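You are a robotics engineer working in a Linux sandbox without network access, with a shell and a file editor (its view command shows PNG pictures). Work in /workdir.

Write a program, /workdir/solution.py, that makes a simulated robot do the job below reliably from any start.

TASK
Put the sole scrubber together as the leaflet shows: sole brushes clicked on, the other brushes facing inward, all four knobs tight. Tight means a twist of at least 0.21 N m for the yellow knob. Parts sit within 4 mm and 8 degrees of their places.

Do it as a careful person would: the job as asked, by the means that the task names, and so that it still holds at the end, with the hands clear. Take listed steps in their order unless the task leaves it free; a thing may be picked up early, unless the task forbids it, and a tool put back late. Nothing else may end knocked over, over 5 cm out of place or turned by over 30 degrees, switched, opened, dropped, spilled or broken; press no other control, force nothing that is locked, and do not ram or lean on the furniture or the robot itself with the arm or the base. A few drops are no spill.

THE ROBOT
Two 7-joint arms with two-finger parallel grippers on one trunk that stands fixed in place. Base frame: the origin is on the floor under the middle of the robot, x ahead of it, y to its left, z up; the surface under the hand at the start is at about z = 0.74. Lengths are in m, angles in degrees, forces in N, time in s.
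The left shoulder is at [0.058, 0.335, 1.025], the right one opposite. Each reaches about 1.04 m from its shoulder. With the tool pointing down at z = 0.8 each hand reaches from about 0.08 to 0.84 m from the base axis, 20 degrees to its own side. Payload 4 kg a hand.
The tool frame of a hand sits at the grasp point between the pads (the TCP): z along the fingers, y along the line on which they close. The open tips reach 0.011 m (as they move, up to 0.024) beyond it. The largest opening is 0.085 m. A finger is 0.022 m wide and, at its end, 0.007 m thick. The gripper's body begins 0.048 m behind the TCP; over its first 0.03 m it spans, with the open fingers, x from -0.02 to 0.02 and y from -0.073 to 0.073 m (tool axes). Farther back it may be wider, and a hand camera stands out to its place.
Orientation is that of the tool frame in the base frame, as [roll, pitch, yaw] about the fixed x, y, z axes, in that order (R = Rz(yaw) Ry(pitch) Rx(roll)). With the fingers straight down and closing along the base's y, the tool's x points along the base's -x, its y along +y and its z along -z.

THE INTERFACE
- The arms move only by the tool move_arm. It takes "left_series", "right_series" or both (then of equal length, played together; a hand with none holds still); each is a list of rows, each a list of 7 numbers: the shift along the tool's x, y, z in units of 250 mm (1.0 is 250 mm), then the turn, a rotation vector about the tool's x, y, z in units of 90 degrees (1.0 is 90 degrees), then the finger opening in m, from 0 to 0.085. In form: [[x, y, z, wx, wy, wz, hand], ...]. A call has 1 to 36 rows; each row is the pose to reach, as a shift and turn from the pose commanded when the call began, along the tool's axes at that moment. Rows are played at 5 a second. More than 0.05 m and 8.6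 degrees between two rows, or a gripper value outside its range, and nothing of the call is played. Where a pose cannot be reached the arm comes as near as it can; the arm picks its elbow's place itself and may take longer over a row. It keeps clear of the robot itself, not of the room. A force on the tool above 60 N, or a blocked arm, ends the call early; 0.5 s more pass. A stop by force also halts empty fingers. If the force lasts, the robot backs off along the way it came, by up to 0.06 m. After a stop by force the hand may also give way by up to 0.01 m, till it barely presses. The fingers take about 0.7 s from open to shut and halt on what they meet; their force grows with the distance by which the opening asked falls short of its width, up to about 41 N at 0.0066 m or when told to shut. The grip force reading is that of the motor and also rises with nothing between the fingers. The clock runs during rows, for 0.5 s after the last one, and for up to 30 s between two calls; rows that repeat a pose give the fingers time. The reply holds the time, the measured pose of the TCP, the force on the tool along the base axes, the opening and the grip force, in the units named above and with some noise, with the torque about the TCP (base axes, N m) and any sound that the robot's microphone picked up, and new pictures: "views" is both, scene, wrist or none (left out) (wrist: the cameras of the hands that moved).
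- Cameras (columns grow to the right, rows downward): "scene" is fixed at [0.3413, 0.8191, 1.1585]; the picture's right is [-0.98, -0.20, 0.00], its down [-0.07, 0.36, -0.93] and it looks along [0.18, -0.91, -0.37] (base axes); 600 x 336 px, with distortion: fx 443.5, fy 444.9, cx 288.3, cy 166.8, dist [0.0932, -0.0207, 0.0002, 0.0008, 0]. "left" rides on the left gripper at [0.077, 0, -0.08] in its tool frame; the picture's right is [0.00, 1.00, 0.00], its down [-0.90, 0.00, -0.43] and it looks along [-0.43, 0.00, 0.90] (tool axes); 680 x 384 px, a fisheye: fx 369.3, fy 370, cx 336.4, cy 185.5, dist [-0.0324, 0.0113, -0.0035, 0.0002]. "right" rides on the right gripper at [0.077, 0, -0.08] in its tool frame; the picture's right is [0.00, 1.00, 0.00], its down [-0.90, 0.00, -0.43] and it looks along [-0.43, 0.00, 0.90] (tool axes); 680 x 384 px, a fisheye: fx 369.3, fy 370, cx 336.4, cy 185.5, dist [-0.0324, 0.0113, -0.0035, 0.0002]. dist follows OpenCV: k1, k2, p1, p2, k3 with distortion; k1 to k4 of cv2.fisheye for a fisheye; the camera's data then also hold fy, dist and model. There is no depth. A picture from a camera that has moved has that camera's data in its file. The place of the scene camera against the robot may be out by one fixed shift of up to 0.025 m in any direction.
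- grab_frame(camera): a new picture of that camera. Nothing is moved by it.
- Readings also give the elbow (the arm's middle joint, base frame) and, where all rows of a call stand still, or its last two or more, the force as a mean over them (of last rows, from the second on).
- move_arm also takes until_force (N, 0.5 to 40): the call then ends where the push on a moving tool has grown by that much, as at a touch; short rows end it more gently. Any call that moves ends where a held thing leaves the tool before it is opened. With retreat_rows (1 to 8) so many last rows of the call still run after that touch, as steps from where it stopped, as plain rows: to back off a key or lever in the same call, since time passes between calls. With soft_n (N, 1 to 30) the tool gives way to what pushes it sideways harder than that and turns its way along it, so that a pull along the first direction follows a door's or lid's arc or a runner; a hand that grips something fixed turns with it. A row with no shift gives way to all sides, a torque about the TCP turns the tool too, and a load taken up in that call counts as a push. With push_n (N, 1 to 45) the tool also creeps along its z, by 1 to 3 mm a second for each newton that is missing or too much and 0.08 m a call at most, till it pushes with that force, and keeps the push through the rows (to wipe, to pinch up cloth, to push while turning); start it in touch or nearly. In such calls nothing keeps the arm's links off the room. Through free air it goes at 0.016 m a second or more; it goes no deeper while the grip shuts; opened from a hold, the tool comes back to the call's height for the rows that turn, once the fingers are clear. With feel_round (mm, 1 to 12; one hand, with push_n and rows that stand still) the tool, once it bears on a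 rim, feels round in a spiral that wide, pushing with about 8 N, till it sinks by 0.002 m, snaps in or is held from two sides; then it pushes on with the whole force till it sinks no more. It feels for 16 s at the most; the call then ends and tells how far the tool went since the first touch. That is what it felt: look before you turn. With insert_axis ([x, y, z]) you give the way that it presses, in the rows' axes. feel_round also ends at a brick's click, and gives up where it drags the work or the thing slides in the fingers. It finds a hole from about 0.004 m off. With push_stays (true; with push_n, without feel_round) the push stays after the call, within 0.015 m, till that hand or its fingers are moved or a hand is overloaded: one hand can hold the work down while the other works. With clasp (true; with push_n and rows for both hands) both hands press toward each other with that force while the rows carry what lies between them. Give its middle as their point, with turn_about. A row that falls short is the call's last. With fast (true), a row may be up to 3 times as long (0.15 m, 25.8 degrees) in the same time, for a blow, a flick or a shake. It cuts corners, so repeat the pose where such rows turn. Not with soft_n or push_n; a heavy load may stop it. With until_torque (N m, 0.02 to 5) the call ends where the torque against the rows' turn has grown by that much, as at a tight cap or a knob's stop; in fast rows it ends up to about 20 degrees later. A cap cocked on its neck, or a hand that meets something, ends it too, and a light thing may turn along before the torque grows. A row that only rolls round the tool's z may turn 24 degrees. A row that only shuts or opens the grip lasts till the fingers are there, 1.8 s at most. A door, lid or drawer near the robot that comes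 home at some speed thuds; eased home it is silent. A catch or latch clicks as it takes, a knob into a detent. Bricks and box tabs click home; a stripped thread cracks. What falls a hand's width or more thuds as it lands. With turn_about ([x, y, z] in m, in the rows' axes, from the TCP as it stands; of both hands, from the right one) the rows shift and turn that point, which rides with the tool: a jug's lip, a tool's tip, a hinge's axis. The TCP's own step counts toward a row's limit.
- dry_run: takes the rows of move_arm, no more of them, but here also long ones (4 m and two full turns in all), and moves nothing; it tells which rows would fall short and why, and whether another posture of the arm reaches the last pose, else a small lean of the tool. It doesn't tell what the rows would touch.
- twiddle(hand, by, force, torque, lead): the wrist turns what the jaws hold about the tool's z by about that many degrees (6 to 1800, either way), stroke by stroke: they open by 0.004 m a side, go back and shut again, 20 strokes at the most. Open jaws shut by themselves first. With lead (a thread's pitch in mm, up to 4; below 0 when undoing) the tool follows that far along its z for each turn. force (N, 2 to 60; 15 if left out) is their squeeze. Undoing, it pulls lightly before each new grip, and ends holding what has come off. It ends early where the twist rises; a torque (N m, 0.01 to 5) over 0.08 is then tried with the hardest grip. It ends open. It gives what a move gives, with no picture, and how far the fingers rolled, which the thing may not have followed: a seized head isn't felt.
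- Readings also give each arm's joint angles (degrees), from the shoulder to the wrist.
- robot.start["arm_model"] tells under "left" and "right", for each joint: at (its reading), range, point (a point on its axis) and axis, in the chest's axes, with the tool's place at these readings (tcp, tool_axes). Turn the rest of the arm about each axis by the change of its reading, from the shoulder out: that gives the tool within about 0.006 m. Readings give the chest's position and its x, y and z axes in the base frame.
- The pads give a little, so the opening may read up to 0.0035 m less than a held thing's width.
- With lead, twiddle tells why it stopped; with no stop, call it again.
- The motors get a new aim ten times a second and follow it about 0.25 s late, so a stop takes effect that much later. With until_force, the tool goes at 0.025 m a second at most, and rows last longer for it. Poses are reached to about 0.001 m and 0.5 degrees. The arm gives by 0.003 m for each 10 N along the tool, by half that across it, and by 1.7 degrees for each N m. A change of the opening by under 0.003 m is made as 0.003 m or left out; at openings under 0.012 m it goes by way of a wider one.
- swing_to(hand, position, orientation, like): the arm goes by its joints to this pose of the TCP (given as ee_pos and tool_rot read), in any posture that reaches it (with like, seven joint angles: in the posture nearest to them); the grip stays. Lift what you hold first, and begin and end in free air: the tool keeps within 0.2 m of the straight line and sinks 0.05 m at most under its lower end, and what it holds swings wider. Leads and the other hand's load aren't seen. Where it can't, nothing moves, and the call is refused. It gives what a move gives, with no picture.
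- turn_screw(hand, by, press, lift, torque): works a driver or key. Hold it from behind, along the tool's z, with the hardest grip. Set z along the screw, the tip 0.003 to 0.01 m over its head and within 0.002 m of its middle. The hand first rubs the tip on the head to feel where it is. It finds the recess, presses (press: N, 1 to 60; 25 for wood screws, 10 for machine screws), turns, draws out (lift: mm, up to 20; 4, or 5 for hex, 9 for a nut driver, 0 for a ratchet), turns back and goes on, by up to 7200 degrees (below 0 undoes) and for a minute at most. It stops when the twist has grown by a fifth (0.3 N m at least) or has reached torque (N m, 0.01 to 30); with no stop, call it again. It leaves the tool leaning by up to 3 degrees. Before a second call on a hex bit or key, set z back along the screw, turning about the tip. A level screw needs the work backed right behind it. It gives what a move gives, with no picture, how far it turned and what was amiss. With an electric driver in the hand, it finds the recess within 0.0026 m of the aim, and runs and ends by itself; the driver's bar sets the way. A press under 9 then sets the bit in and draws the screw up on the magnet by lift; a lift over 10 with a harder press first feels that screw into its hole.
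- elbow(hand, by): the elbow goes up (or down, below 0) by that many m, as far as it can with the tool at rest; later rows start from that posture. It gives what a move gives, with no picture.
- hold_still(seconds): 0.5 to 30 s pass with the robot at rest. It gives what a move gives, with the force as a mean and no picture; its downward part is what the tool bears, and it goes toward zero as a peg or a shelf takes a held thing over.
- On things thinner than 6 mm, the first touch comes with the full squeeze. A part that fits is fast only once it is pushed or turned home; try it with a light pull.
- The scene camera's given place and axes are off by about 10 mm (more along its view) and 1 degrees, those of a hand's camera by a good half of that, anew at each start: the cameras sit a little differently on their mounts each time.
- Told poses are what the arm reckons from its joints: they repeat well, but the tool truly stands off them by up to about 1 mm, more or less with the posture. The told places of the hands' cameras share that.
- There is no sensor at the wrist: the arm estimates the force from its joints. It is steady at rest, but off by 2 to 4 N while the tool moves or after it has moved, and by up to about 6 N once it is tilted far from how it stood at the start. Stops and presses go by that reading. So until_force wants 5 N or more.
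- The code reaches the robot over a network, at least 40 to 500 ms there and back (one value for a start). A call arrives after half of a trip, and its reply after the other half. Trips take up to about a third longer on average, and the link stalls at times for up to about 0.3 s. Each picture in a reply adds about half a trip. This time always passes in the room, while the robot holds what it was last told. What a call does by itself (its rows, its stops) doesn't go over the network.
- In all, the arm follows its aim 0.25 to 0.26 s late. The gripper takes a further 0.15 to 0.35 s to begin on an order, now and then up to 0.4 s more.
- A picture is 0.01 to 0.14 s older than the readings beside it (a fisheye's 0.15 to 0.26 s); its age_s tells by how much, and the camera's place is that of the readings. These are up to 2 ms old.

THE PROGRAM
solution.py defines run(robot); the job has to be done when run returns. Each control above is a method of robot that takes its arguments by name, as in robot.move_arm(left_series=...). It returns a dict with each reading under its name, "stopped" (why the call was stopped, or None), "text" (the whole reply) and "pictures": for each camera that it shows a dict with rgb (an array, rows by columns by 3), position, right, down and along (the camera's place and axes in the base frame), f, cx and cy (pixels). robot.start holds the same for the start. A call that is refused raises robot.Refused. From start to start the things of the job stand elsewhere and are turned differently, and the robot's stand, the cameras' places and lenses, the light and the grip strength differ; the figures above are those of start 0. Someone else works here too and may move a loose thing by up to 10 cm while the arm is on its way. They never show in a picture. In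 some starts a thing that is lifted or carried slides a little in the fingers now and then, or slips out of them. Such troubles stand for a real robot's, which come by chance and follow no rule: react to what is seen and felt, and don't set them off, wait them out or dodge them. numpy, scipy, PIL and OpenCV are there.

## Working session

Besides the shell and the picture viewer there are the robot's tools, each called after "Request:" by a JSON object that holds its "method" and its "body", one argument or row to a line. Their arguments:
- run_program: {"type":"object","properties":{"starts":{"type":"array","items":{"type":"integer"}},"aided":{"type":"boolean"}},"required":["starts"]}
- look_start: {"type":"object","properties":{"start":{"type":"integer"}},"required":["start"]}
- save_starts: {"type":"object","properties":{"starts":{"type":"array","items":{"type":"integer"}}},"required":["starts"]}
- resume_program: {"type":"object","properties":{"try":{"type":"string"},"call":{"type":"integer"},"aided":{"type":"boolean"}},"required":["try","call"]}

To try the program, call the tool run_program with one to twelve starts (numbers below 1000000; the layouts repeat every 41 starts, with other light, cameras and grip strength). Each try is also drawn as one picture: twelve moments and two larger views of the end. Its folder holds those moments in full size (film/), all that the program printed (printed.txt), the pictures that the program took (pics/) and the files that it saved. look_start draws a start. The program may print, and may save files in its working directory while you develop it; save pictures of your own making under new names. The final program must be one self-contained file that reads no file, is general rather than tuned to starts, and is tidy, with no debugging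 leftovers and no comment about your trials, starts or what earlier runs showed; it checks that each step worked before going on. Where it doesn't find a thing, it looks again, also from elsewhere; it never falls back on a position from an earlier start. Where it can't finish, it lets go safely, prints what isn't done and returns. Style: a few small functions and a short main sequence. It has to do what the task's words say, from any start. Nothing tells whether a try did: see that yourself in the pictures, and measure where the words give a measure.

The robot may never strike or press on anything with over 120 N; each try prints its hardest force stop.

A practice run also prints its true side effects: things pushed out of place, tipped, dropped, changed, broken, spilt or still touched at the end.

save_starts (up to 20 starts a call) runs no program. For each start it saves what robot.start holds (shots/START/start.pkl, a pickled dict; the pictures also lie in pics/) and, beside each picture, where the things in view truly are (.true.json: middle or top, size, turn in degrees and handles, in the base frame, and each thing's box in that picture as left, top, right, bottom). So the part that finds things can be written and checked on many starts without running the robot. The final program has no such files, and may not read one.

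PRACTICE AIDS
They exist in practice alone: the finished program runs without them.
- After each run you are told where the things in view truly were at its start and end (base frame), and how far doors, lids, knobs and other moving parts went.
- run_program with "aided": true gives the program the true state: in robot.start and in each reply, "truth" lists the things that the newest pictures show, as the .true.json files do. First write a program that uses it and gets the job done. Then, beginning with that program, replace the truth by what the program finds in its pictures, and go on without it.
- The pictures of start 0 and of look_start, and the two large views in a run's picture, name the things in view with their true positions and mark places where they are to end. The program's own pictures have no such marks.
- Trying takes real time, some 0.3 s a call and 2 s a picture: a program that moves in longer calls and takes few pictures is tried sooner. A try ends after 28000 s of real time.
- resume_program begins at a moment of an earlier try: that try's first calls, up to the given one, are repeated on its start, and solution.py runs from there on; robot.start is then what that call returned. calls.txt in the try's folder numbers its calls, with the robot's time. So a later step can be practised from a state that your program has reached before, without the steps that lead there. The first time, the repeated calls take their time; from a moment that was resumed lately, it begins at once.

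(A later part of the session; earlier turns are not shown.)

```bash
cd /workdir && ls runs/015_start29 runs/013_start10; cat runs/013_start10/printed.txt | cut -c1-260 | head -40; f=$(ls runs/015_start29/*.py 2>/dev/null | head -1); [ -n "$f" ] && sed -n '/^def run/,$p' $f | head -80; cat runs/010_start21/printed.txt | cut -c1-420 | head -20; cat runs/008_start21/printed.txt | cut -c1-330 | head -30
```

```text
runs/013_start10:
calls.txt
film
film.png
pics
printed.txt
solution.py

runs/015_start29:
calls.txt
film
film.png
pics
printed.txt
solution.py
{'name': 'scrubber base', 'centre': [0.737, -0.021, 0.792], 'size': [0.225, 0.22, 0.104], 'yaw': -94.0, 'tilt': 0, 'foot_top_z': [0.74, 0.844]}
above 20.9 [0.6797, -0.0166, 0.7934] [-179.9, -0.1, -4.0] F [-1.1, 1.8, -0.3] T [-0.33, -0.3, 0.0] w 0.0303 0.1 q [27, 68, 2, 37, -2, 75, -30]  []
down 22.8 [0.6797, -0.0172, 0.7797] [-179.9, -0.1, -4.0] F [0.8, 0.8, -0.2] T [-0.24, 0.01, 0.09] w 0.0303 0.0 q [27, 69, 2, 38, -2, 74, -30]  []
grip 24.1 [0.6798, -0.0172, 0.78] [-179.8, -0.1, -4.0] F [0.4, 0.1, 1.0] T [-0.06, -0.04, 0.08] w 0.0081 38.4 q [27, 69, 2, 38, -2, 74, -30]  []
pull 27.0 [0.6572, -0.0206, 0.781] [-179.7, -1.7, -4.4] F [20.2, 2.0, -0.1] T [-0.18, -0.23, 0.06] w 0.0081 38.2 q [28, 63, 2, 50, -2, 65, -31]  []
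   truth scrubber base [0.72, -0.023, 0.792] -93.0 0 [0.74, 0.844]
pull 29.5 [0.6344, -0.0299, 0.7824] [-179.3, -1.4, -4.0] F [16.6, 7.7, -3.4] T [-0.02, -0.25, 0.05] w 0.0081 37.7 q [28, 59, 2, 59, -2, 60, -31]  []
   truth scrubber base [0.702, -0.03, 0.792] -90.0 0 [0.74, 0.844]
   truth scrubber base [0.702, -0.03, 0.792] -90.0 0 [0.74, 0.844]
   toe [0.591, 0.285, 0.757] 174.0 92 [0.74, 0.775]
tip 44.2 [0.5889, 0.2603, 0.7982] [180.0, -0.1, 0.0] F [0.7, -1.5, 0.1] T [0.31, 0.07, -0.03] w 0.0 30.7 q [7, 46, 0, 87, 0, 48, -8] in row 4 (left hand): the force on the tool changed by as much as was asked; the c []
   toe [0.591, 0.286, 0.757] 174.0 92 [0.74, 0.775]
   toe [0.591, 0.286, 0.757] 174.0 92 [0.74, 0.775]
foot [0.58657484 0.2438974  0.76248079]
1 [-19.  65.   0.  75. -45.  72.  52.] 0.00015719610632254435
-1 [ -19.   65.    0.   75.  -45.   72. -128.] 0.0001418735037790426
corner [0.59496353 0.32371044 0.71718532]
swing 54.3 [0.5985, 0.3585, 0.8225] [131.9, 0.0, -6.1] F [0.5, 0.0, -0.5] T [-0.23, -0.1, 0.0] w 0.0549 0.1 q [-25, 62, 0, 66, -40, 84, 47]  []
   toe [0.591, 0.286, 0.757] 174.0 92 [0.74, 0.775]
low 57.0 [0.6059, 0.3474, 0.8085] [135.0, -2.1, -5.0] F [-1.4, -0.6, 2.6] T [-0.1, -0.19, 0.17] w 0.0552 0.1 q [-23, 61, 0, 70, -40, 77, 48] in row 3 (left hand): the force on the tool changed by as much as was asked; the c []
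   toe [0.591, 0.286, 0.757] 174.0 92 [0.74, 0.775]
under 61.2 [0.6067, 0.3447, 0.8015] [141.8, -3.0, -3.3] F [-0.3, 0.4, 3.1] T [0.16, -0.11, 0.08] w 0.0555 0.3 q [-20, 57, 1, 76, -40, 68, 47] in row 17 (left hand): the force on the tool passed its limit at 64 N (the reading []
   toe [0.591, 0.286, 0.757] 174.0 92 [0.74, 0.775]
Traceback (most recent call last):
  File "solution.py", line 184, in run
    brief(L, L.play([(tcp(corner(a), 0.014, w), Rm, w) for a in np.linspace(phi, al, 8)], hold=2), 'raised'); toe(L)
             ~~~~~~^^^^^^^^^^^^^^^^^^^^^^^^^^^^^^^^^^^^^^^^^^^^^^^^^^^^^^^^^^^^^^^^^^^^^^^^^^^^^^
  File "solution.py", line 90, in play
    r = s.call('move_arm', **{s.side + '_series': rows}, **kw); s.w = rows[-1][6]
  File "solution.py", line 66, in call
    r = getattr(s.r, name)(**kw); s.state['r'] = {**s.state['r'], **r}
def run(robot):
    st, L, R = setup(robot)
    R.swing([0.35, -0.45, 1.05], down(180)); L.swing([0.42, 0.19, 0.95], down(180))
    c, u, tilt = toe(L)
    straddle(L, c, u, 0.005, 10, 0.003)
    z = L.p[2]; L.go(L.p + UP * 0.06); L.go([0.44, 0.17, z + 0.06], rot(UP, 85) @ L.R); L.go([0.44, 0.17, z + 0.0005], step=0.01); grip(L, 0.085); L.go(L.p + UP * 0.06, step=0.01)
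    c, u, tilt = toe(L)
    p = c - u * 0.025
    L.go([p[0], p[1], 0.82], w=0.0); L.go([p[0], p[1], 0.80])
    brief(L, L.go([p[0], p[1], 0.781], step=0.003, until_force=6), 'tip'); toe(L)
    L.go([p[0], p[1], 0.87], step=0.01)
    c, u, tilt = toe(L)
    if tilt > 80: return
    phi = 90 - tilt
    def en(a):
        a = np.radians(a); return u * np.cos(a) + UP * np.sin(a), -u * np.sin(a) + UP * np.cos(a)
    e, n = en(phi)
    foot = c - 0.0425 * e + 0.004 * n
    print('foot', foot)
    foot[2] = 0.742
    al = 42; ea, na = en(al)
    best = None
    for sg in (1, -1):
        z = -ea; y = sg * na; Rm = np.array([np.cross(y, z), y, z]).T
        q, err = L.ik(c, Rm); print(sg, q.round(), err)
        if best is None or abs(q[6]) < best[0]: best = abs(q[6]), Rm
    Rm = best[1]
    w = 0.055
    def tcp(corner, over, w):
        return corner - over * ea + na * w / 2 + ea * reach(w)
    corner = lambda a: foot + 0.081 * en(a)[0] - 0.020 * en(a)[1]
    print('corner', corner(phi))
    p0 = tcp(corner(phi) + u * 0.003, 0.012, w)
    L.go(L.p + [0, 0, 0.05], w=w)
    brief(L, L.swing(p0 + ea * 0.04 + UP * 0.06, Rm), 'swing')
    L.go(p0 + u * 0.02 + UP * 0.02, Rm); toe(L)
    r = L.go(p0 + u * 0.015, step=0.005, until_force=6); brief(L, r, 'low'); toe(L)
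    if r['stopped']: return
    brief(L, L.go(p0, step=0.003), 'under'); toe(L)
    brief(L, L.play([(tcp(corner(a), 0.014, w), Rm, w) for a in np.linspace(phi, al, 8)], hold=2), 'raised'); toe(L)
    brief(L, L.play([(tcp(corner(al), 0.016, ww), Rm, ww) for ww in np.linspace(w, 0.032, 6)], hold=2), 'closing'); toe(L)
    brief(L, grip(L, 0.0), 'grip'); toe(L)
    L.go(L.p + UP * 0.08, step=0.02); toe(L)
    Q = rot(np.cross(u, UP), 90 - al)
    brief(L, L.go(R=Q @ Rm), 'upright'); toe(L)
    brief(L, L.go([L.p[0], L.p[1], 0.80], step=0.004, until_force=6), 'table'); toe(L)
    L.go(L.p + UP * 0.002); grip(L, 0.038); toe(L)
    L.go([L.p[0], L.p[1], 0.815], step=0.004); toe(L)
    brief(L, grip(L, 0.0), 'regrip'); L.go(L.p + UP * 0.05); toe(L)
twiddle 0.25 421.0 [0.5143, -0.1643, 0.8639] [179.9, -1.1, -18.4] F [0.8, -1.4, -1.3] T [0.25, 0.15, 0.12] w 0.0429 0.1 q [25, 34, 8, 96, -4, 50, -35] t at the wrist rose to the torque asked for ['fingers rolled: 370.0', 'strokes: 5']
{'stopped': 'the twist at the wrist rose to the torque asked for', 'time_s': 421.0, 'fingers rolled': 370.0, 'strokes': 5, 'pictures': {}}
     {'name': 'scrubber base', 'centre': [0.578, -0.07, 0.792], 'size': [0.225, 0.22, 0.104], 'yaw': -90.0, 'tilt': 0, 'foot_top_z': [0.74, 0.844]}
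     {'name': 'yellow knob', 'centre': [0.514, -0.164, 0.843], 'size': [0.033, 0.029, 0.02], 'yaw': -79.0, 'tilt': 0, 'foot_top_z': [0.833, 0.853]}
twiddle 0.3 432.9 [0.5142, -0.1643, 0.864] [-180.0, -1.0, -19.8] F [-0.3, -3.1, -0.9] T [0.4, 0.22, -0.05] w 0.0436 0.1 q [25, 34, 8, 96, -5, 50, -36] t at the wrist rose to the torque asked for ['fingers rolled: 0.0', 'strokes: 2']
{'stopped': 'the twist at the wrist rose to the torque asked for', 'time_s': 432.9, 'fingers rolled': 0.0, 'strokes': 2, 'pictures': {}}
     {'name': 'scrubber base', 'centre': [0.578, -0.07, 0.792], 'size': [0.225, 0.22, 0.104], 'yaw': -90.0, 'tilt': 0, 'foot_top_z': [0.74, 0.844]}
     {'name': 'yellow knob', 'centre': [0.514, -0.164, 0.843], 'size': [0.033, 0.029, 0.02], 'yaw': -80.0, 'tilt': 0, 'foot_top_z': [0.833, 0.853]}
twiddle 0.4 445.2 [0.5142, -0.1643, 0.8643] [-179.9, -1.0, -32.4] F [-0.9, -2.9, -0.9] T [0.44, -0.13, -0.08] w 0.0429 0.0 q [28, 34, 11, 95, -7, 50, -46] t at the wrist rose to the torque asked for ['fingers rolled: 10.0', 'strokes: 2']
{'stopped': 'the twist at the wrist rose to the torque asked for', 'time_s': 445.2, 'fingers rolled': 10.0, 'strokes': 2, 'pictures': {}}
     {'name': 'scrubber base', 'centre': [0.578, -0.07, 0.792], 'size': [0.225, 0.22, 0.104], 'yaw': -90.0, 'tilt': 0, 'foot_top_z': [0.74, 0.844]}
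     {'name': 'yellow knob', 'centre': [0.514, -0.164, 0.843], 'size': [0.033, 0.029, 0.02], 'yaw': -93.0, 'tilt': 0, 'foot_top_z': [0.833, 0.853]}
twiddle 0.5 457.5 [0.5142, -0.1644, 0.8644] [-179.8, -1.0, -34.0] F [-0.1, -2.7, -0.5] T [0.48, 0.04, -0.08] w 0.0429 0.2 q [28, 34, 12, 96, -8, 50, -48] t at the wrist rose to the torque asked for ['fingers rolled: 1.0', 'strokes: 2']
{'stopped': 'the twist at the wrist rose to the torque asked for', 'time_s': 457.5, 'fingers rolled': 1.0, 'strokes': 2, 'pictures': {}}
     {'name': 'scrubber base', 'centre': [0.578, -0.07, 0.792], 'size': [0.225, 0.22, 0.104], 'yaw': -90.0, 'tilt': 0, 'foot_top_z': [0.74, 0.844]}
     {'name': 'yellow knob', 'centre': [0.514, -0.164, 0.843], 'size': [0.033, 0.029, 0.02], 'yaw': -95.0, 'tilt': 0, 'foot_top_z': [0.833, 0.853]}
twiddle 0.7 470.1 [0.5141, -0.1641, 0.8649] [-179.7, -1.0, -42.3] F [-1.1, -3.1, -0.8] T [0.48, -0.29, -0.07] w 0.0429 0.1 q [29, 34, 14, 96, -9, 50, -54] t at the wrist rose to the torque asked for ['fingers rolled: 6.0', 'strokes: 2']
{'stopped': 'the twist at the wrist rose to the torque asked for', 'time_s': 470.1, 'fingers rolled': 6.0, 'strokes': 2, 'pictures': {}}
     {'name': 'scrubber base', 'centre': [0.578, -0.07, 0.792], 'size': [0.225, 0.22, 0.104], 'yaw': -90.0, 'tilt': 0, 'foot_top_z': [0.74, 0.844]}
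     {'name': 'yellow knob', 'centre': [0.514, -0.164, 0.843], 'size': [0.033, 0.029, 0.02], 'yaw': -103.0, 'tilt': 0, 'foot_top_z': [0.833, 0.853]}
   truth red toe brush [0.504, 0.165, 0.786] -90.0 0 [0.744, 0.829]
down 77.2 [0.5043, 0.1649, 0.8252] [-179.8, 0.1, 90.2] F [0.5, 0.4, 0.9] T [0.0, 0.16, -0.16] w 0.0557 0.0 q [33, 38, 20, 99, -17, 46, -95]  []
grip 78.7 [0.5044, 0.1649, 0.8258] [179.8, 0.1, 90.2] F [0.0, 0.7, 3.0] T [-0.06, 0.1, -0.21] w 0.0319 40.1 q [34, 38, 20, 99, -17, 46, -95]  []
   truth red toe brush [0.504, 0.165, 0.91] -90.0 0 [0.867, 0.953]
 88.2 [0.504, 0.1648, 0.8244] [-179.8, 20.4, 90.2] F [-0.8, 0.1, 1.8] T [-0.03, -0.04, -0.04] w 0.0319 39.8 q [11, 37, 6, 105, -37, 42, -68]  []
   truth red toe brush [0.662, -0.07, 0.912] -90.0 0 [0.87, 0.955]
 93.9 [0.6603, -0.0697, 0.8755] [179.7, 20.1, 90.2] F [-0.3, -0.3, 0.2] T [-0.01, -0.15, -0.06] w 0.0319 40.1 q [30, 59, 10, 45, -29, 70, -106]  []
   truth red toe brush [0.661, -0.069, 0.838] -90.0 1 [0.795, 0.88]
touch 97.2 [0.6616, -0.0698, 0.8386] [-180.0, 19.9, 90.0] F [-0.4, 0.2, 1.9] T [0.13, 0.08, -0.04] w 0.0319 40.3 q [29, 62, 10, 46, -29, 66, -105] in row 12 (left hand): the force on the tool changed by as much as was asked; the  []
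feel 114.5 [0.6621, -0.0696, 0.8379] [179.8, 20.6, 89.6] F [-15.2, -1.6, 9.9] T [-0.04, 0.78, 0.34] w 0.0319 40.4 q [29, 62, 9, 47, -29, 66, -104]  ['the left tool went since the first touch: [0.0007, 0.0003, -0.0007]']
   truth red toe brush [0.662, -0.069, 0.801] -90.0 0 [0.758, 0.843]
   truth red toe brush [0.658, -0.069, 0.8] -90.0 5 [0.757, 0.844]
down 131.2 [0.4066, -0.2593, 0.7851] [180.0, -0.1, 0.1] F [-0.4, -0.9, -0.3] T [0.19, 0.01, 0.0] w 0.0405 0.1 q [3, 33, -11, 123, 14, 25, -25]  []
grip 132.6 [0.4066, -0.2593, 0.7852] [180.0, -0.1, 0.1] F [-0.3, -0.9, -0.1] T [0.19, -0.01, -0.01] w 0.02 40.1 q [3, 33, -11, 123, 14, 25, -25]  []
   truth spacer sleeve [0.568, 0.141, 0.759] -27.0 0 [0.74, 0.779]
   truth spacer sleeve [0.411, 0.024, 0.759] -71.0 0 [0.74, 0.779]
   truth spacer sleeve [0.513, -0.164, 0.875] -143.0 0 [0.855, 0.894]
   truth spacer sleeve [0.747, -0.113, 0.759] -112.0 0 [0.74, 0.779]
touch 140.3 [0.5146, -0.1648, 0.8692] [-179.7, -0.2, 0.0] F [-0.5, -0.7, -1.1] T [0.29, 0.27, 0.0] w 0.02 39.9 q [9, 35, -16, 94, 12, 52, -30]  []
lower 143.2 [0.5142, -0.1646, 0.8202] [179.8, 0.0, -0.1] F [0.6, -2.8, -0.3] T [0.36, 0.13, 0.15] w 0.02 39.6 q [11, 40, -14, 96, 13, 46, -31]  []
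   truth spacer sleeve [0.568, 0.141, 0.759] -27.0 0 [0.74, 0.779]
   truth spacer sleeve [0.411, 0.024, 0.759] -71.0 0 [0.74, 0.779]
   truth spacer sleeve [0.514, -0.165, 0.794] -144.0 0 [0.775, 0.814]
   truth spacer sleeve [0.747, -0.113, 0.759] -112.0 0 [0.74, 0.779]
 144.6 [0.5142, -0.1647, 0.8202] [179.8, 0.0, -0.1] F [0.7, -3.0, 0.0] T [0.34, 0.13, 0.15] w 0.04 0.0 q [11, 40, -14, 96, 13, 46, -31]  []
   truth spacer sleeve [0.568, 0.141, 0.759] -27.0 0 [0.74, 0.779]
   truth spacer sleeve [0.411, 0.024, 0.759] -71.0 0 [0.74, 0.779]
   truth spacer sleeve [0.514, -0.165, 0.773] -146.0 0 [0.754, 0.793]
   truth spacer sleeve [0.747, -0.113, 0.759] -112.0 0 [0.74, 0.779]
down 153.1 [0.4108, 0.024, 0.785] [-179.9, 0.1, 0.3] F [-0.2, -0.8, -0.9] T [-0.02, 0.05, 0.17] w 0.04 0.0 q [36, 45, -14, 95, 15, 42, -57]  []
```

```bash
cd /workdir && ls . src dev && cat src/a_head.py src/b_parts.py
```

```text
.:
data
dev
pics
runs
shots
solution.py
src
start0

dev:
a.png
arm.py
b.png
ba.py
ba2.py
base.py
c.png
cam.py
collect.py
common.py
lib.py
mont.py
obs.pkl
off_r0.npy
ov.py
plan_sheet.py
s_l0.png
s_r0.png
s_r1.png
s_s0.png
sheet.py
t1.py
t10.py
t11.py
t12.py
t2.py
t3.py
t4.py
t5.py
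t6.py
t7.py
t8.py
t9.py
truth.py
zoom.py

src:
a_head.py
b_parts.py
c_vision.py
d_arm.py
e_plan.py
"""Puts the sole scrubber together with two arms, in the order of its leaflet."""
from collections import namedtuple
from functools import lru_cache
from itertools import islice, product

import cv2
import numpy as np
from numpy.linalg import inv, norm
from scipy.spatial.transform import Rotation

TABLE = 0.74
HOVER = 0.857       # what hangs above this height clears the posts
TRANSIT = 0.93      # swings begin and end above this height
WIDEST = 0.085
LOW, HIGH = np.array([0.36, -0.54]), np.array([0.9, 0.46])      # the part of the bench that is searched
X, Y, UP = np.eye(3)


class Trouble(Exception):
    """A step did not work out."""


def require(condition, complaint):
    if not condition:
        raise Trouble(complaint)


# ---------------------------------------------------------------- geometry

def unit(vector):
    return np.asarray(vector, float) / max(norm(vector), 1e-9)


def rot(axis, degrees):
    return cv2.Rodrigues(unit(axis) * np.radians(degrees))[0]


def pose(position=(0, 0, 0), turn=np.eye(3)):
    matrix = np.eye(4)
    matrix[:3, :3], matrix[:3, 3] = turn, position
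    return matrix


def carry(frame, points):
    return np.asarray(points) @ frame[:3, :3].T + frame[:3, 3]


def shifted(frame, shift):
    return pose(frame[:3, 3] + shift, frame[:3, :3])


def backed(tool, distance):
    return shifted(tool, -distance * tool[:3, 2])


def turned(frame, axis, degrees, about):
    """The frame turned round an axis through a point."""
    return pose(about, rot(axis, degrees)) @ shifted(frame, -about)


def turn_between(a, b):
    return np.degrees(norm(cv2.Rodrigues(a[:3, :3].T @ b[:3, :3])[0]))


def gap(a, b):
    return norm(a[:3, 3] - b[:3, 3])


def tilt(frame):
    return np.degrees(np.arccos(np.clip(frame[2, 2], -1, 1)))


def down(yaw, pitch=0.0):
    """Fingers down, camera on the side of yaw, fingertips leaning toward that side by pitch."""
    return rot(UP, yaw) @ np.diag([1.0, -1.0, -1.0]) @ rot(Y, pitch)


def ramp(value, low, high):
    return np.clip((value - low) / (high - low), 0, 1)


# ---------------------------------------------------------------- the parts

class Solid:
    """An upright prism of one colour; its size and the middle of its underside are given in mm."""

    def __init__(self, colour, size, foot=(0, 0, 0), sides=4):
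        self.colour, self.half, self.flat = colour, np.array(size) / 2000, size[2] == 0
        self.middle = np.array(foot) / 1000 + UP * self.half[2]
        angles = (np.arange(sides) + (sides == 4) / 2) * 2 * np.pi / sides
        ring = np.c_[np.cos(angles), np.sin(angles), 0 * angles] * (2 ** 0.5 if sides == 4 else 1)
        self.corners = self.middle + np.r_[ring - UP, ring + UP] * self.half
        grid = np.array(list(product(*(np.linspace(-1, 1, int(length / 6) + 2) for length in size))))
        skin = grid[np.abs(grid).max(1) == 1]
        if sides != 4:
            skin[:, :2] /= np.maximum(norm(skin[:, :2], axis=1), 1)[:, None]
        self.skin = self.middle + skin * self.half


def spot(colour, diameter, place):
    return Solid(colour, (diameter, diameter, 0), place, 12)


POSTS = [(x, y) for y in (40, -64) for x in (-94.5, 94.5)]
STUDS = [(x, y) for y in (33, -57) for x in (0, -47, 47)]
MODELS = {
    'base': [Solid('green', (224, 220, 13)), Solid('green', (111, 26, 39), (0, 93, 0)),
             spot('hole', 12, (-47, -98, 13.5)), spot('hole', 12, (47, -98, 13.5)), spot('pale', 14, (0, -98, 13.5)),
             *[Solid(None, (8, 8, 104), (x, y, 0)) for x, y in POSTS]],
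    'holder': [Solid('black', (108, 30, 20))],
    'cream sole brush': [Solid('cream', (29, 150, 14)), Solid('cream', (24, 145, 21), (0, 0, 12))],
    'black sole brush': [Solid('black', (29, 150, 13)), Solid('black', (23, 143, 21), (0, 0, 12))],
    'toe brush': [Solid('wood', (90, 13, 85)), Solid('red', (76, 18, 37), (0, -15.5, 42))],
    'sleeve': [spot('bore', 11, (0, 0, 38)), Solid(None, (20, 20, 38), sides=12)],
    'side brush': [Solid('wood', (22, 147, 39.5), (-14, 0, 0)), Solid('blue', (27, 136, 31), (11, 0, 4)),
                   spot('hole', 11, (-14, -52, 39.5)), spot('hole', 11, (-14, 52, 39.5))],
    'knob': [Solid('yellow', (33, 33, 12), (0, 0, 7), 6), Solid('yellow', (21, 21, 7), sides=12),
             spot('hole', 9, (0, 0, 19))],
}
BASE, HOLDER, CREAM, BLACK, TOE, SLEEVE, SIDE, KNOB = MODELS
PERIOD = {HOLDER: 180, CREAM: 180, BLACK: 180, SLEEVE: 30, KNOB: 60}      # a turn that leaves it looking the same
RESTS = {TOE: [rot(X, lean) for lean in (0, 45, 67, 90)]}
ON_TABLE = np.eye(6)[:, [0, 1, 5]]

# The leaflet: each part, its place on the base, and how far it slides down into that place.
Seat = namedtuple('Seat', 'kind frame slide')
LEAFLET = [Seat(kind, pose(np.array(place) / 1000, rot(UP, yaw)), slide / 1000) for kind, place, yaw, slide in [
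    (CREAM, (0, -12, 14), 0, 7),
    *[(BLACK, (x, -12, 14), 0, 7) for x in (47, -47)],
    (TOE, (0, 93, 18), 0, 22),
    *[(SLEEVE, (x, y, 14), 0, 90) for x, y in POSTS],
    *[(SIDE, (x, -12, 53), yaw, 51) for x, yaw in ((80.5, 180), (-80.5, 0))],
    *[(KNOB, (x, y, 93), 0, 11) for x, y in POSTS]]]


class Part:
    """A thing of a kind at a pose; freedom holds the shifts and turns by which a fit may move it."""

    def __init__(self, kind, frame, solids=None):
        self.kind, self.frame, self.solids = kind, frame, solids or MODELS[kind]
        self.freedom = np.eye(6) if kind == TOE else ON_TABLE
        self.hits = self.shown = 0

    @property
    def match(self):
        return self.hits / max(self.shown, 1)

    @property
    def corners(self):
        return carry(self.frame, np.vstack([solid.corners for solid in self.solids]))

    @property
    def skin(self):
        return carry(self.frame, np.vstack([solid.skin for solid in self.solids if not solid.flat]))

    @property
    def middle(self):
        corners = self.corners
        return (corners.min(0) + corners.max(0)) / 2

    def distance(self, points):
        """How near the points come to the boxes round its solids; below 0 inside."""
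        local = carry(inv(self.frame), np.reshape(points, (-1, 3)))
        return min((np.abs(local - solid.middle) - solid.half).max(1).min(initial=1) for solid in self.solids)


def resting(kind, turn, place=(0, 0)):
    """A part turned like that, lying on the table with its middle over place."""
    part = Part(kind, pose(turn=turn))
    part.frame[:3, 3] = *(place[:2] - part.middle[:2]), TABLE - part.corners[:, 2].min()
    return part


def twins(kind, frame):
    """The poses in which a part lies just as it does in this one."""
    return [frame @ pose(turn=rot(UP, turn)) for turn in range(0, 360, PERIOD.get(kind, 360))]


def finger_reach(opening):
    """How far the fingertips stand beyond the TCP."""
    return 0.057 * np.sqrt(1 - ((opening / 2 - 0.0055) / 0.057) ** 2) - 0.033


@lru_cache(maxsize=None)
def hand_solids(millimetres):
    """Boxes round a gripper at that opening: six for the fingers, then its palm, wrist and camera."""
    half, tip = millimetres / 2, finger_reach(millimetres / 1000) * 1000
    knuckle = max(half + 32, 50)
    finger = [(22, half + 8, tip - 20, tip), (24, half + 15, tip - 40, tip - 20), (38, knuckle, -48, tip - 40)]
    return [*[Solid(None, (width, outer - half, front - back), (0, side * (outer + half) / 2, back))
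              for width, outer, back, front in finger for side in (1, -1)],
            Solid(None, (40, 2 * max(knuckle, 60), 120), (0, 0, -168)),
            Solid(None, (84, 84, 180), (0, 0, -248)), Solid(None, (60, 50, 62), (70, 0, -130))]


def hand(tool, opening):
    return Part('hand', tool, hand_solids(round(opening * 1000)))


# ---------------------------------------------------------------- grips

Grip = namedtuple('Grip', 'frame width opening cost')      # frame: the tool's pose in the part's frame

# The yaw of a pinch, the width between its pads, how high its fingertips end, and where it may take hold (mm).
PINCHES = {CREAM: (90, 28, 3, [(0, 0), (0, 12), (0, -12)]),
           TOE: (0, 32, 55, [(0, -9.5), (22, -9.5), (-22, -9.5)]),
           SLEEVE: (0, 20, 21, [(0, 0)]),
           SIDE: (90, 50, 12, [(0, 0), (0, 15), (0, -15)]),
           KNOB: (0, 29, 6, [(0, 0)])}
PINCHES[BLACK] = PINCHES[CREAM]
TOE_BACK = 0.007      # from the middle of the toe brush's plate to its back


@lru_cache(maxsize=None)
def pinches(kind):
    """Grips from the top of a part, upright or leaning round the line on which the fingers close."""
    yaw, width, lowest, places = PINCHES[kind]
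    grips, skin = [], Part(kind, np.eye(4)).skin
    for flip, pitch, (rank, place) in product((0, 180), (0, 10, -10, 20, -20, 30, -30, 42, -42), enumerate(places)):
        turn = down(yaw + flip, pitch)
        pad = np.array([*place, lowest + np.abs(turn[2]) @ (11, 0, 10)]) / 1000
        frame = pose(pad - turn[:, 2] * (finger_reach(width / 1000) - 0.01), turn)
        if Part('hand', frame, hand_solids(width)[6:]).distance(skin) > 0.004:
            grips.append(Grip(frame, width / 1000, width / 1000 + 0.016, abs(pitch) / 30 + 0.3 * bool(rank)))
    return grips


def spans():
    """Grips on the back of the toe brush, across its whole length, which the fingers only just span."""
    return [Grip(pose((x, TOE_BACK - 0.009 + finger_reach(WIDEST), 0.0425), rot(X, -90) @ down(yaw)),
                 WIDEST, WIDEST, 1 + abs(x) * 25) for x in (0, 0.016, -0.016, 0.03, -0.03) for yaw in (0, 180)]
```

```bash
cd /workdir && cat src/c_vision.py
```

```text
# ---------------------------------------------------------------- seeing

class Lens:
    """What is learnt about a hand camera: how it sits on its mount, and its colour cast."""

    def __init__(self):
        self.offset, self.white = np.zeros(6), None


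class View:
    """One picture of a hand camera, as maps of how much each pixel shows each colour."""

    def __init__(self, picture, lens, gripper):
        self.picture, self.lens = picture, lens
        self.told = np.array([picture['right'], picture['down'], picture['along']], float).T
        self.free = np.ones(picture['rgb'].shape[:2], np.float32)
        for solid in gripper.solids[:7]:
            shadow = self.pixels(carry(gripper.frame, solid.skin))
            cv2.fillConvexPoly(self.free, cv2.convexHull(shadow.astype(np.int32)), 0)
        self.free = cv2.erode(self.free, np.ones((5, 5) if lens.offset.any() else (25, 25)))
        self.colours = self.sort_colours()

    @property
    def centre(self):
        return self.picture['position'] + self.told @ self.lens.offset[:3]

    @property
    def axes(self):
        return self.told @ cv2.Rodrigues(self.lens.offset[3:])[0]

    def pixels(self, points):
        local, picture = (points - self.centre) @ self.axes, self.picture
        radius = np.hypot(local[..., 0], local[..., 1]) + 1e-9
        angle = np.minimum(np.arctan2(radius, local[..., 2]), 1.5)
        scale = angle * np.polyval([*picture['dist'][::-1], 1], angle * angle) / radius
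        return local[..., :2] * scale[..., None] * (picture['f'], picture['fy']) + (picture['cx'], picture['cy'])

    def table_colour(self, logs):
        pixels = self.pixels(plane((0.42, -0.3), (0.8, 0.24), 0.005, TABLE))
        seen = read(logs, pixels)[read(self.free, pixels) == 1]
        return np.median(seen[seen.min(1) >= np.percentile(seen.min(1), 60)], 0)

    def sort_colours(self):
        logs = np.log(cv2.GaussianBlur(self.picture['rgb'].astype(np.float32) + 10, (0, 0), 0.7))
        if self.lens.white is None:
            self.lens.white = self.table_colour(logs)
        logs -= self.lens.white
        light, red, blue = logs.mean(2), logs[..., 0] - logs[..., 1], logs[..., 2] - logs[..., 1]
        tint = np.hypot(red, blue)
        pale, hole = ramp(tint, 0.22, 0.12) * ramp(light, -0.5, -0.2), dark_spots(np.exp(light))
        rim = 1 - cv2.dilate(hole, np.ones((3, 3)))
        return {
            'green': ramp(-red, 0.06, 0.24) * ramp(-blue, -0.02, 0.06),
            'yellow': ramp(-blue, 0.1, 0.65) * ramp(cv2.erode(blue, np.ones((5, 5))), -0.5, -0.6),
            'wood': ramp(-blue, 0.08, 0.26) * ramp(red, 0.02, 0.12) * ramp(red, 0.5, 0.38) * ramp(blue, -0.68, -0.55),
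            'red': ramp(red + blue, 0.08, 0.35) * ramp(red, 0.08, 0.25),
            'blue': ramp(blue, 0.14, 0.34) * ramp(light, -0.3, -0.6),
            'black': ramp(np.exp(light), 0.6, 0.3) * ramp(tint, 0.22, 0.12),
            'cream': ramp(blur(red - blue, 1), 0.04, 0.12) * ramp(tint, 0.32, 0.24) * ramp(light, 0.15, 0.0),
            'bore': hole * ramp(blur(pale * rim, 2) / (blur(rim, 2) + 1e-6), 0.3, 0.6),
            'hole': hole,
            'pale': pale,
        }


def read(image, pixels):
    return cv2.remap(image, pixels.astype(np.float32), None, cv2.INTER_LINEAR)


def blur(image, sigma):
    return cv2.GaussianBlur(image, (0, 0), sigma)


def plane(low, high, cell, height):
    """A level grid of points; rows run along x, columns along y."""
    axes = [np.arange(low[i], high[i], cell) for i in (0, 1)]
    return np.stack(np.meshgrid(*axes, height, indexing='ij'), -1)[:, :, 0]


def dark_spots(grey):
    """How much each pixel belongs to a small round patch that is darker than what surrounds it."""
    spots = np.zeros_like(grey)
    for size in (17, 45):
        dark = ramp(grey / cv2.morphologyEx(grey, cv2.MORPH_CLOSE, np.ones((size, size))), 0.85, 0.5)
        _, labels, boxes, _ = cv2.connectedComponentsWithStats((dark > 0.5).astype(np.uint8))
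        longest = boxes[:, 2:4].max(1)
        compact = (longest < size) & (boxes[:, 4] > 0.3 * longest ** 2)
        spots = np.maximum(spots, dark * cv2.dilate(compact[labels].astype(np.uint8), np.ones((5, 5))))
    return spots


def hidden(eye, points, part, solid, others):
    """Which points of a solid other solids hide from the eye, or merge with by having its colour."""
    blocks = [(other, block) for other in {part, *others} for block in other.solids
              if not block.flat and not (other is part and block is solid)]
    if not blocks:
        return np.zeros(len(points), bool)
    axes = np.array([other.frame[:3, :3] for other, _ in blocks])
    middles = np.array([carry(other.frame, block.middle) for other, block in blocks])
    halves = np.array([block.half * (1 if len(block.corners) == 8 else (0.85, 0.85, 1)) for _, block in blocks]) - 3e-4
    start, rays = (eye - middles)[:, None] @ axes, (points - eye) @ axes + 1e-9
    near, far = (-halves[:, None] - start) / rays, (halves[:, None] - start) / rays
    enter, leave = np.minimum(near, far).max(2), np.maximum(near, far).min(2)
    alike = np.array([[block.colour == solid.colour] for _, block in blocks])
    return ((enter < leave) & (leave > 0) & ((enter < 0.995) | alike)).any(0)


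def outline(view, part, solid, others):
    """Points of the solid's outline that the view shows, with their pixels and outward directions."""
    corners = carry(part.frame, solid.corners)
    local = (corners - view.centre) @ view.axes
    if local[:, 2].min() < 0.01 or (solid.flat and unit(view.centre - corners[0]) @ part.frame[:3, 2] < 0.3):
        return [], [], []
    hull = corners[cv2.convexHull((local[:, :2] / local[:, 2:]).astype(np.float32), returnPoints=False).ravel()]
    sides = np.roll(hull, -1, 0) - hull
    counts = np.ceil(norm(sides, axis=1) / 0.004 + 1e-6).astype(int)
    along = np.repeat(sides, counts, 0)
    points = np.repeat(hull, counts, 0) + along * np.concatenate([(np.arange(n) + 0.5) / n for n in counts])[:, None]
    pixels = view.pixels(points)
    outward = (view.pixels(points + along * 0.01) - pixels)[:, ::-1] * (1, -1)
    outward /= norm(outward, axis=1)[:, None] + 1e-9
    shown = read(view.free, pixels[:, None] + outward[:, None] * [[-3], [3]]).min(1) == 1
    if shown.any():
        shown[shown] = ~hidden(view.centre, points[shown], part, solid, others)
    return points[shown], pixels[shown], outward[shown]


def edge_misses(view, part, others, reach):
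    """Outline points, their outward directions, and how many pixels farther out the colour really ends."""
    found = [(np.zeros((0, 3)), np.zeros((0, 2)), np.zeros(0))]
    steps = np.arange(-reach - 2, reach + 2.25, 0.5)
    places = steps[4:-4] + 0.25
    for solid in part.solids:
        points, pixels, outward = outline(view, part, solid, others) if solid.colour else ([], [], [])
        if len(points):
            total = np.cumsum(read(view.colours[solid.colour], pixels[:, None] + outward[:, None] * steps[:, None]), 1)
            drop = (2 * total[:, 4:-4] - total[:, :-8] - total[:, 8:]) / 4
            best = np.argmax(drop - 0.2 * np.abs(places) / reach, 1)
            near = np.maximum(drop, 0) ** 4 * (np.abs(places - places[best, None]) < 1.6) + 1e-12
            misses = (near * places).sum(1) / near.sum(1) + 0.5
            found.append((points, outward, np.where(drop.max(1) > 0.35, misses, np.nan)))
    return [np.concatenate(column) for column in zip(*found)]


def fit(parts, views, others=(), reaches=(10, 7, 4, 3), lens=None):
    """Moves the parts, and the lens if one is given, till their outlines lie on the edges in the views."""
    ends = np.cumsum([6] + [part.freedom.shape[1] for part in parts])
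    stiffness = np.diag([1e5] * 3 + [100] * 3)
    for reach in reaches:
        normal, pull = np.zeros((ends[-1], ends[-1])), np.zeros(ends[-1])
        normal[:6, :6] = stiffness / 10
        for part, first, last in zip(parts, ends, ends[1:]):
            normal[first:last, first:last] = part.freedom.T @ stiffness @ part.freedom
            part.hits = part.shown = 0
            for view in views:
                points, outward, misses = edge_misses(view, part, others, reach)
                part.hits += np.sum(np.abs(misses) < max(2, 0.4 / norm(view.centre - part.middle)))
                part.shown += len(misses)
                points, outward, misses = (column[np.isfinite(misses)] for column in (points, outward, misses))
                nudged = view.pixels(points + np.eye(3)[:, None] * 1e-4) - view.pixels(points)
                slope = (nudged * outward).sum(2).T / 1e-4
                rows = np.zeros((len(points), ends[-1]))
                rows[:, first:last] = np.c_[slope, np.cross(points - part.middle, slope)] @ part.freedom
                if lens:
                    rows[:, :6] = -np.c_[slope @ view.told, np.cross(points - view.centre, slope) @ view.axes]
                weighted = rows.T / (1 + (misses / (reach / 3)) ** 2)
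                normal += weighted @ rows
                pull += weighted @ misses
        step = np.linalg.solve(normal, pull)
        for part, first, last in zip(parts, ends, ends[1:]):
            twist = part.freedom @ step[first:last]
            part.frame = shifted(turned(part.frame, twist[3:], np.degrees(norm(twist[3:])), part.middle), twist[:3])
        if lens:
            lens.offset = lens.offset + step[:6]


def top_map(views, colour, grid):
    """How much of a colour the views show at the points of a grid; views from above count most."""
    total = weights = 0
    for view in views:
        pixels, rays = view.pixels(grid), view.centre - grid
        weight = (read(view.free, pixels) == 1) * (rays[..., 2] / norm(rays, axis=2)) ** 4
        total, weights = total + weight * read(view.colours[colour], pixels), weights + weight
    return (total / (weights + 1e-6)).astype(np.float32)


def paint(image, points, corner, cell):
    """Marks the convex area that the points span on a map seen from above."""
    cells = np.round((points[:, :2] - corner)[:, ::-1] / cell * 16).astype(np.int32)
    return cv2.fillConvexPoly(image, cv2.convexHull(cells), 1, shift=4)


def stencil(part, colour, cell):
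    """Weights for a top map: plus on the part's solids of that colour, minus on a band round them."""
    size = int(np.abs(part.corners[:, :2]).max() / cell) + 6
    inside = np.zeros((2 * size + 1, 2 * size + 1), np.uint8)
    for solid in part.solids:
        if solid.colour == colour:
            paint(inside, carry(part.frame, solid.corners), -size * cell, cell)
    band = cv2.dilate(inside, np.ones((9, 9))) - cv2.dilate(inside, np.ones((3, 3)))
    return (inside / inside.sum() - band / band.sum()).astype(np.float32)


def sightings(kind, rest, views, low=LOW, high=HIGH):
    """Rough poses of parts of a kind that rest like that between two corners of the bench, the likeliest first."""
    cell = {BASE: 0.005, SLEEVE: 0.0015}.get(kind, 0.0025)
    model = resting(kind, rest)
    telling = model.solids[:2 if kind in (SIDE, TOE) and tilt(model.frame) < 1 else 1]
    grid = plane(low, high, cell, carry(model.frame, telling[-1].middle)[2])
    maps = {solid.colour: top_map(views, solid.colour, grid) for solid in telling}
    yaws = np.arange(0, PERIOD.get(kind, 360), 30 if kind == SLEEVE else 10)
    scores = np.array([np.min([cv2.filter2D(top, -1, stencil(resting(kind, rot(UP, yaw) @ rest), colour, cell),
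                                            borderType=cv2.BORDER_CONSTANT) for colour, top in maps.items()], 0)
                       for yaw in yaws])
    while scores.max() > 0.2:
        turn, row, column = np.unravel_index(scores.argmax(), scores.shape)
        yield resting(kind, rot(UP, yaws[turn]) @ rest, grid[row, column])
        alike = np.abs((yaws - yaws[turn] + 180) % 360 - 180) < (45 if kind == TOE else 361)
        room = int(0.02 / cell)
        scores[alike, max(row - room, 0):row + room + 1, max(column - room, 0):column + room + 1] = 0


def merit(part, views):
    """How well a fitted part explains the views; the toe brush's bristles tell its head from its foot."""
    score = part.hits / (part.shown + 10)
    if part.kind == TOE:
        bristles = carry(part.frame, part.solids[1].skin)[None]
        score += 2 * np.mean([read(view.colours['red'], view.pixels(bristles)).mean() for view in views])
    return score


def find(kind, count, views, known, low=LOW, high=HIGH):
    """Up to so many parts of a kind that the views show besides the known ones."""
    def new(part, others):
        alike = [other for other in others if other.solids[0].colour == part.solids[0].colour]
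        return all(other.distance(part.middle) > 0.008 for other in alike)

    tried, found = [], []
    for rest in RESTS.get(kind, [np.eye(3)]):
        fresh = (part for part in islice(sightings(kind, rest, views, low, high), 60) if new(part, known))
        tried += islice(fresh, count + 4)
    for part in tried:
        fit([part], views, known)
    for part in sorted(tried, key=lambda part: -merit(part, views)):
        if part.match > 0.55 and part.shown > 8 and new(part, known + found):
            found.append(part)
    return found[:count]


def calibrate(lens, views, rough):
    """Learns how a lens sits from its views of the base, and returns the base; each quarter turn is tried."""
    trials = []
    for turn in (0, 90, 180, 270):
        base, lens.offset = Part(BASE, rough.frame @ pose(turn=rot(UP, turn))), np.zeros(6)
        fit([base], views, reaches=(24, 14))
        fit([base], views, reaches=(20, 14, 10, 7, 4, 3), lens=lens)
        trials.append((base, lens.offset))
    base, lens.offset = max(trials, key=lambda trial: trial[0].match)
    return base
```

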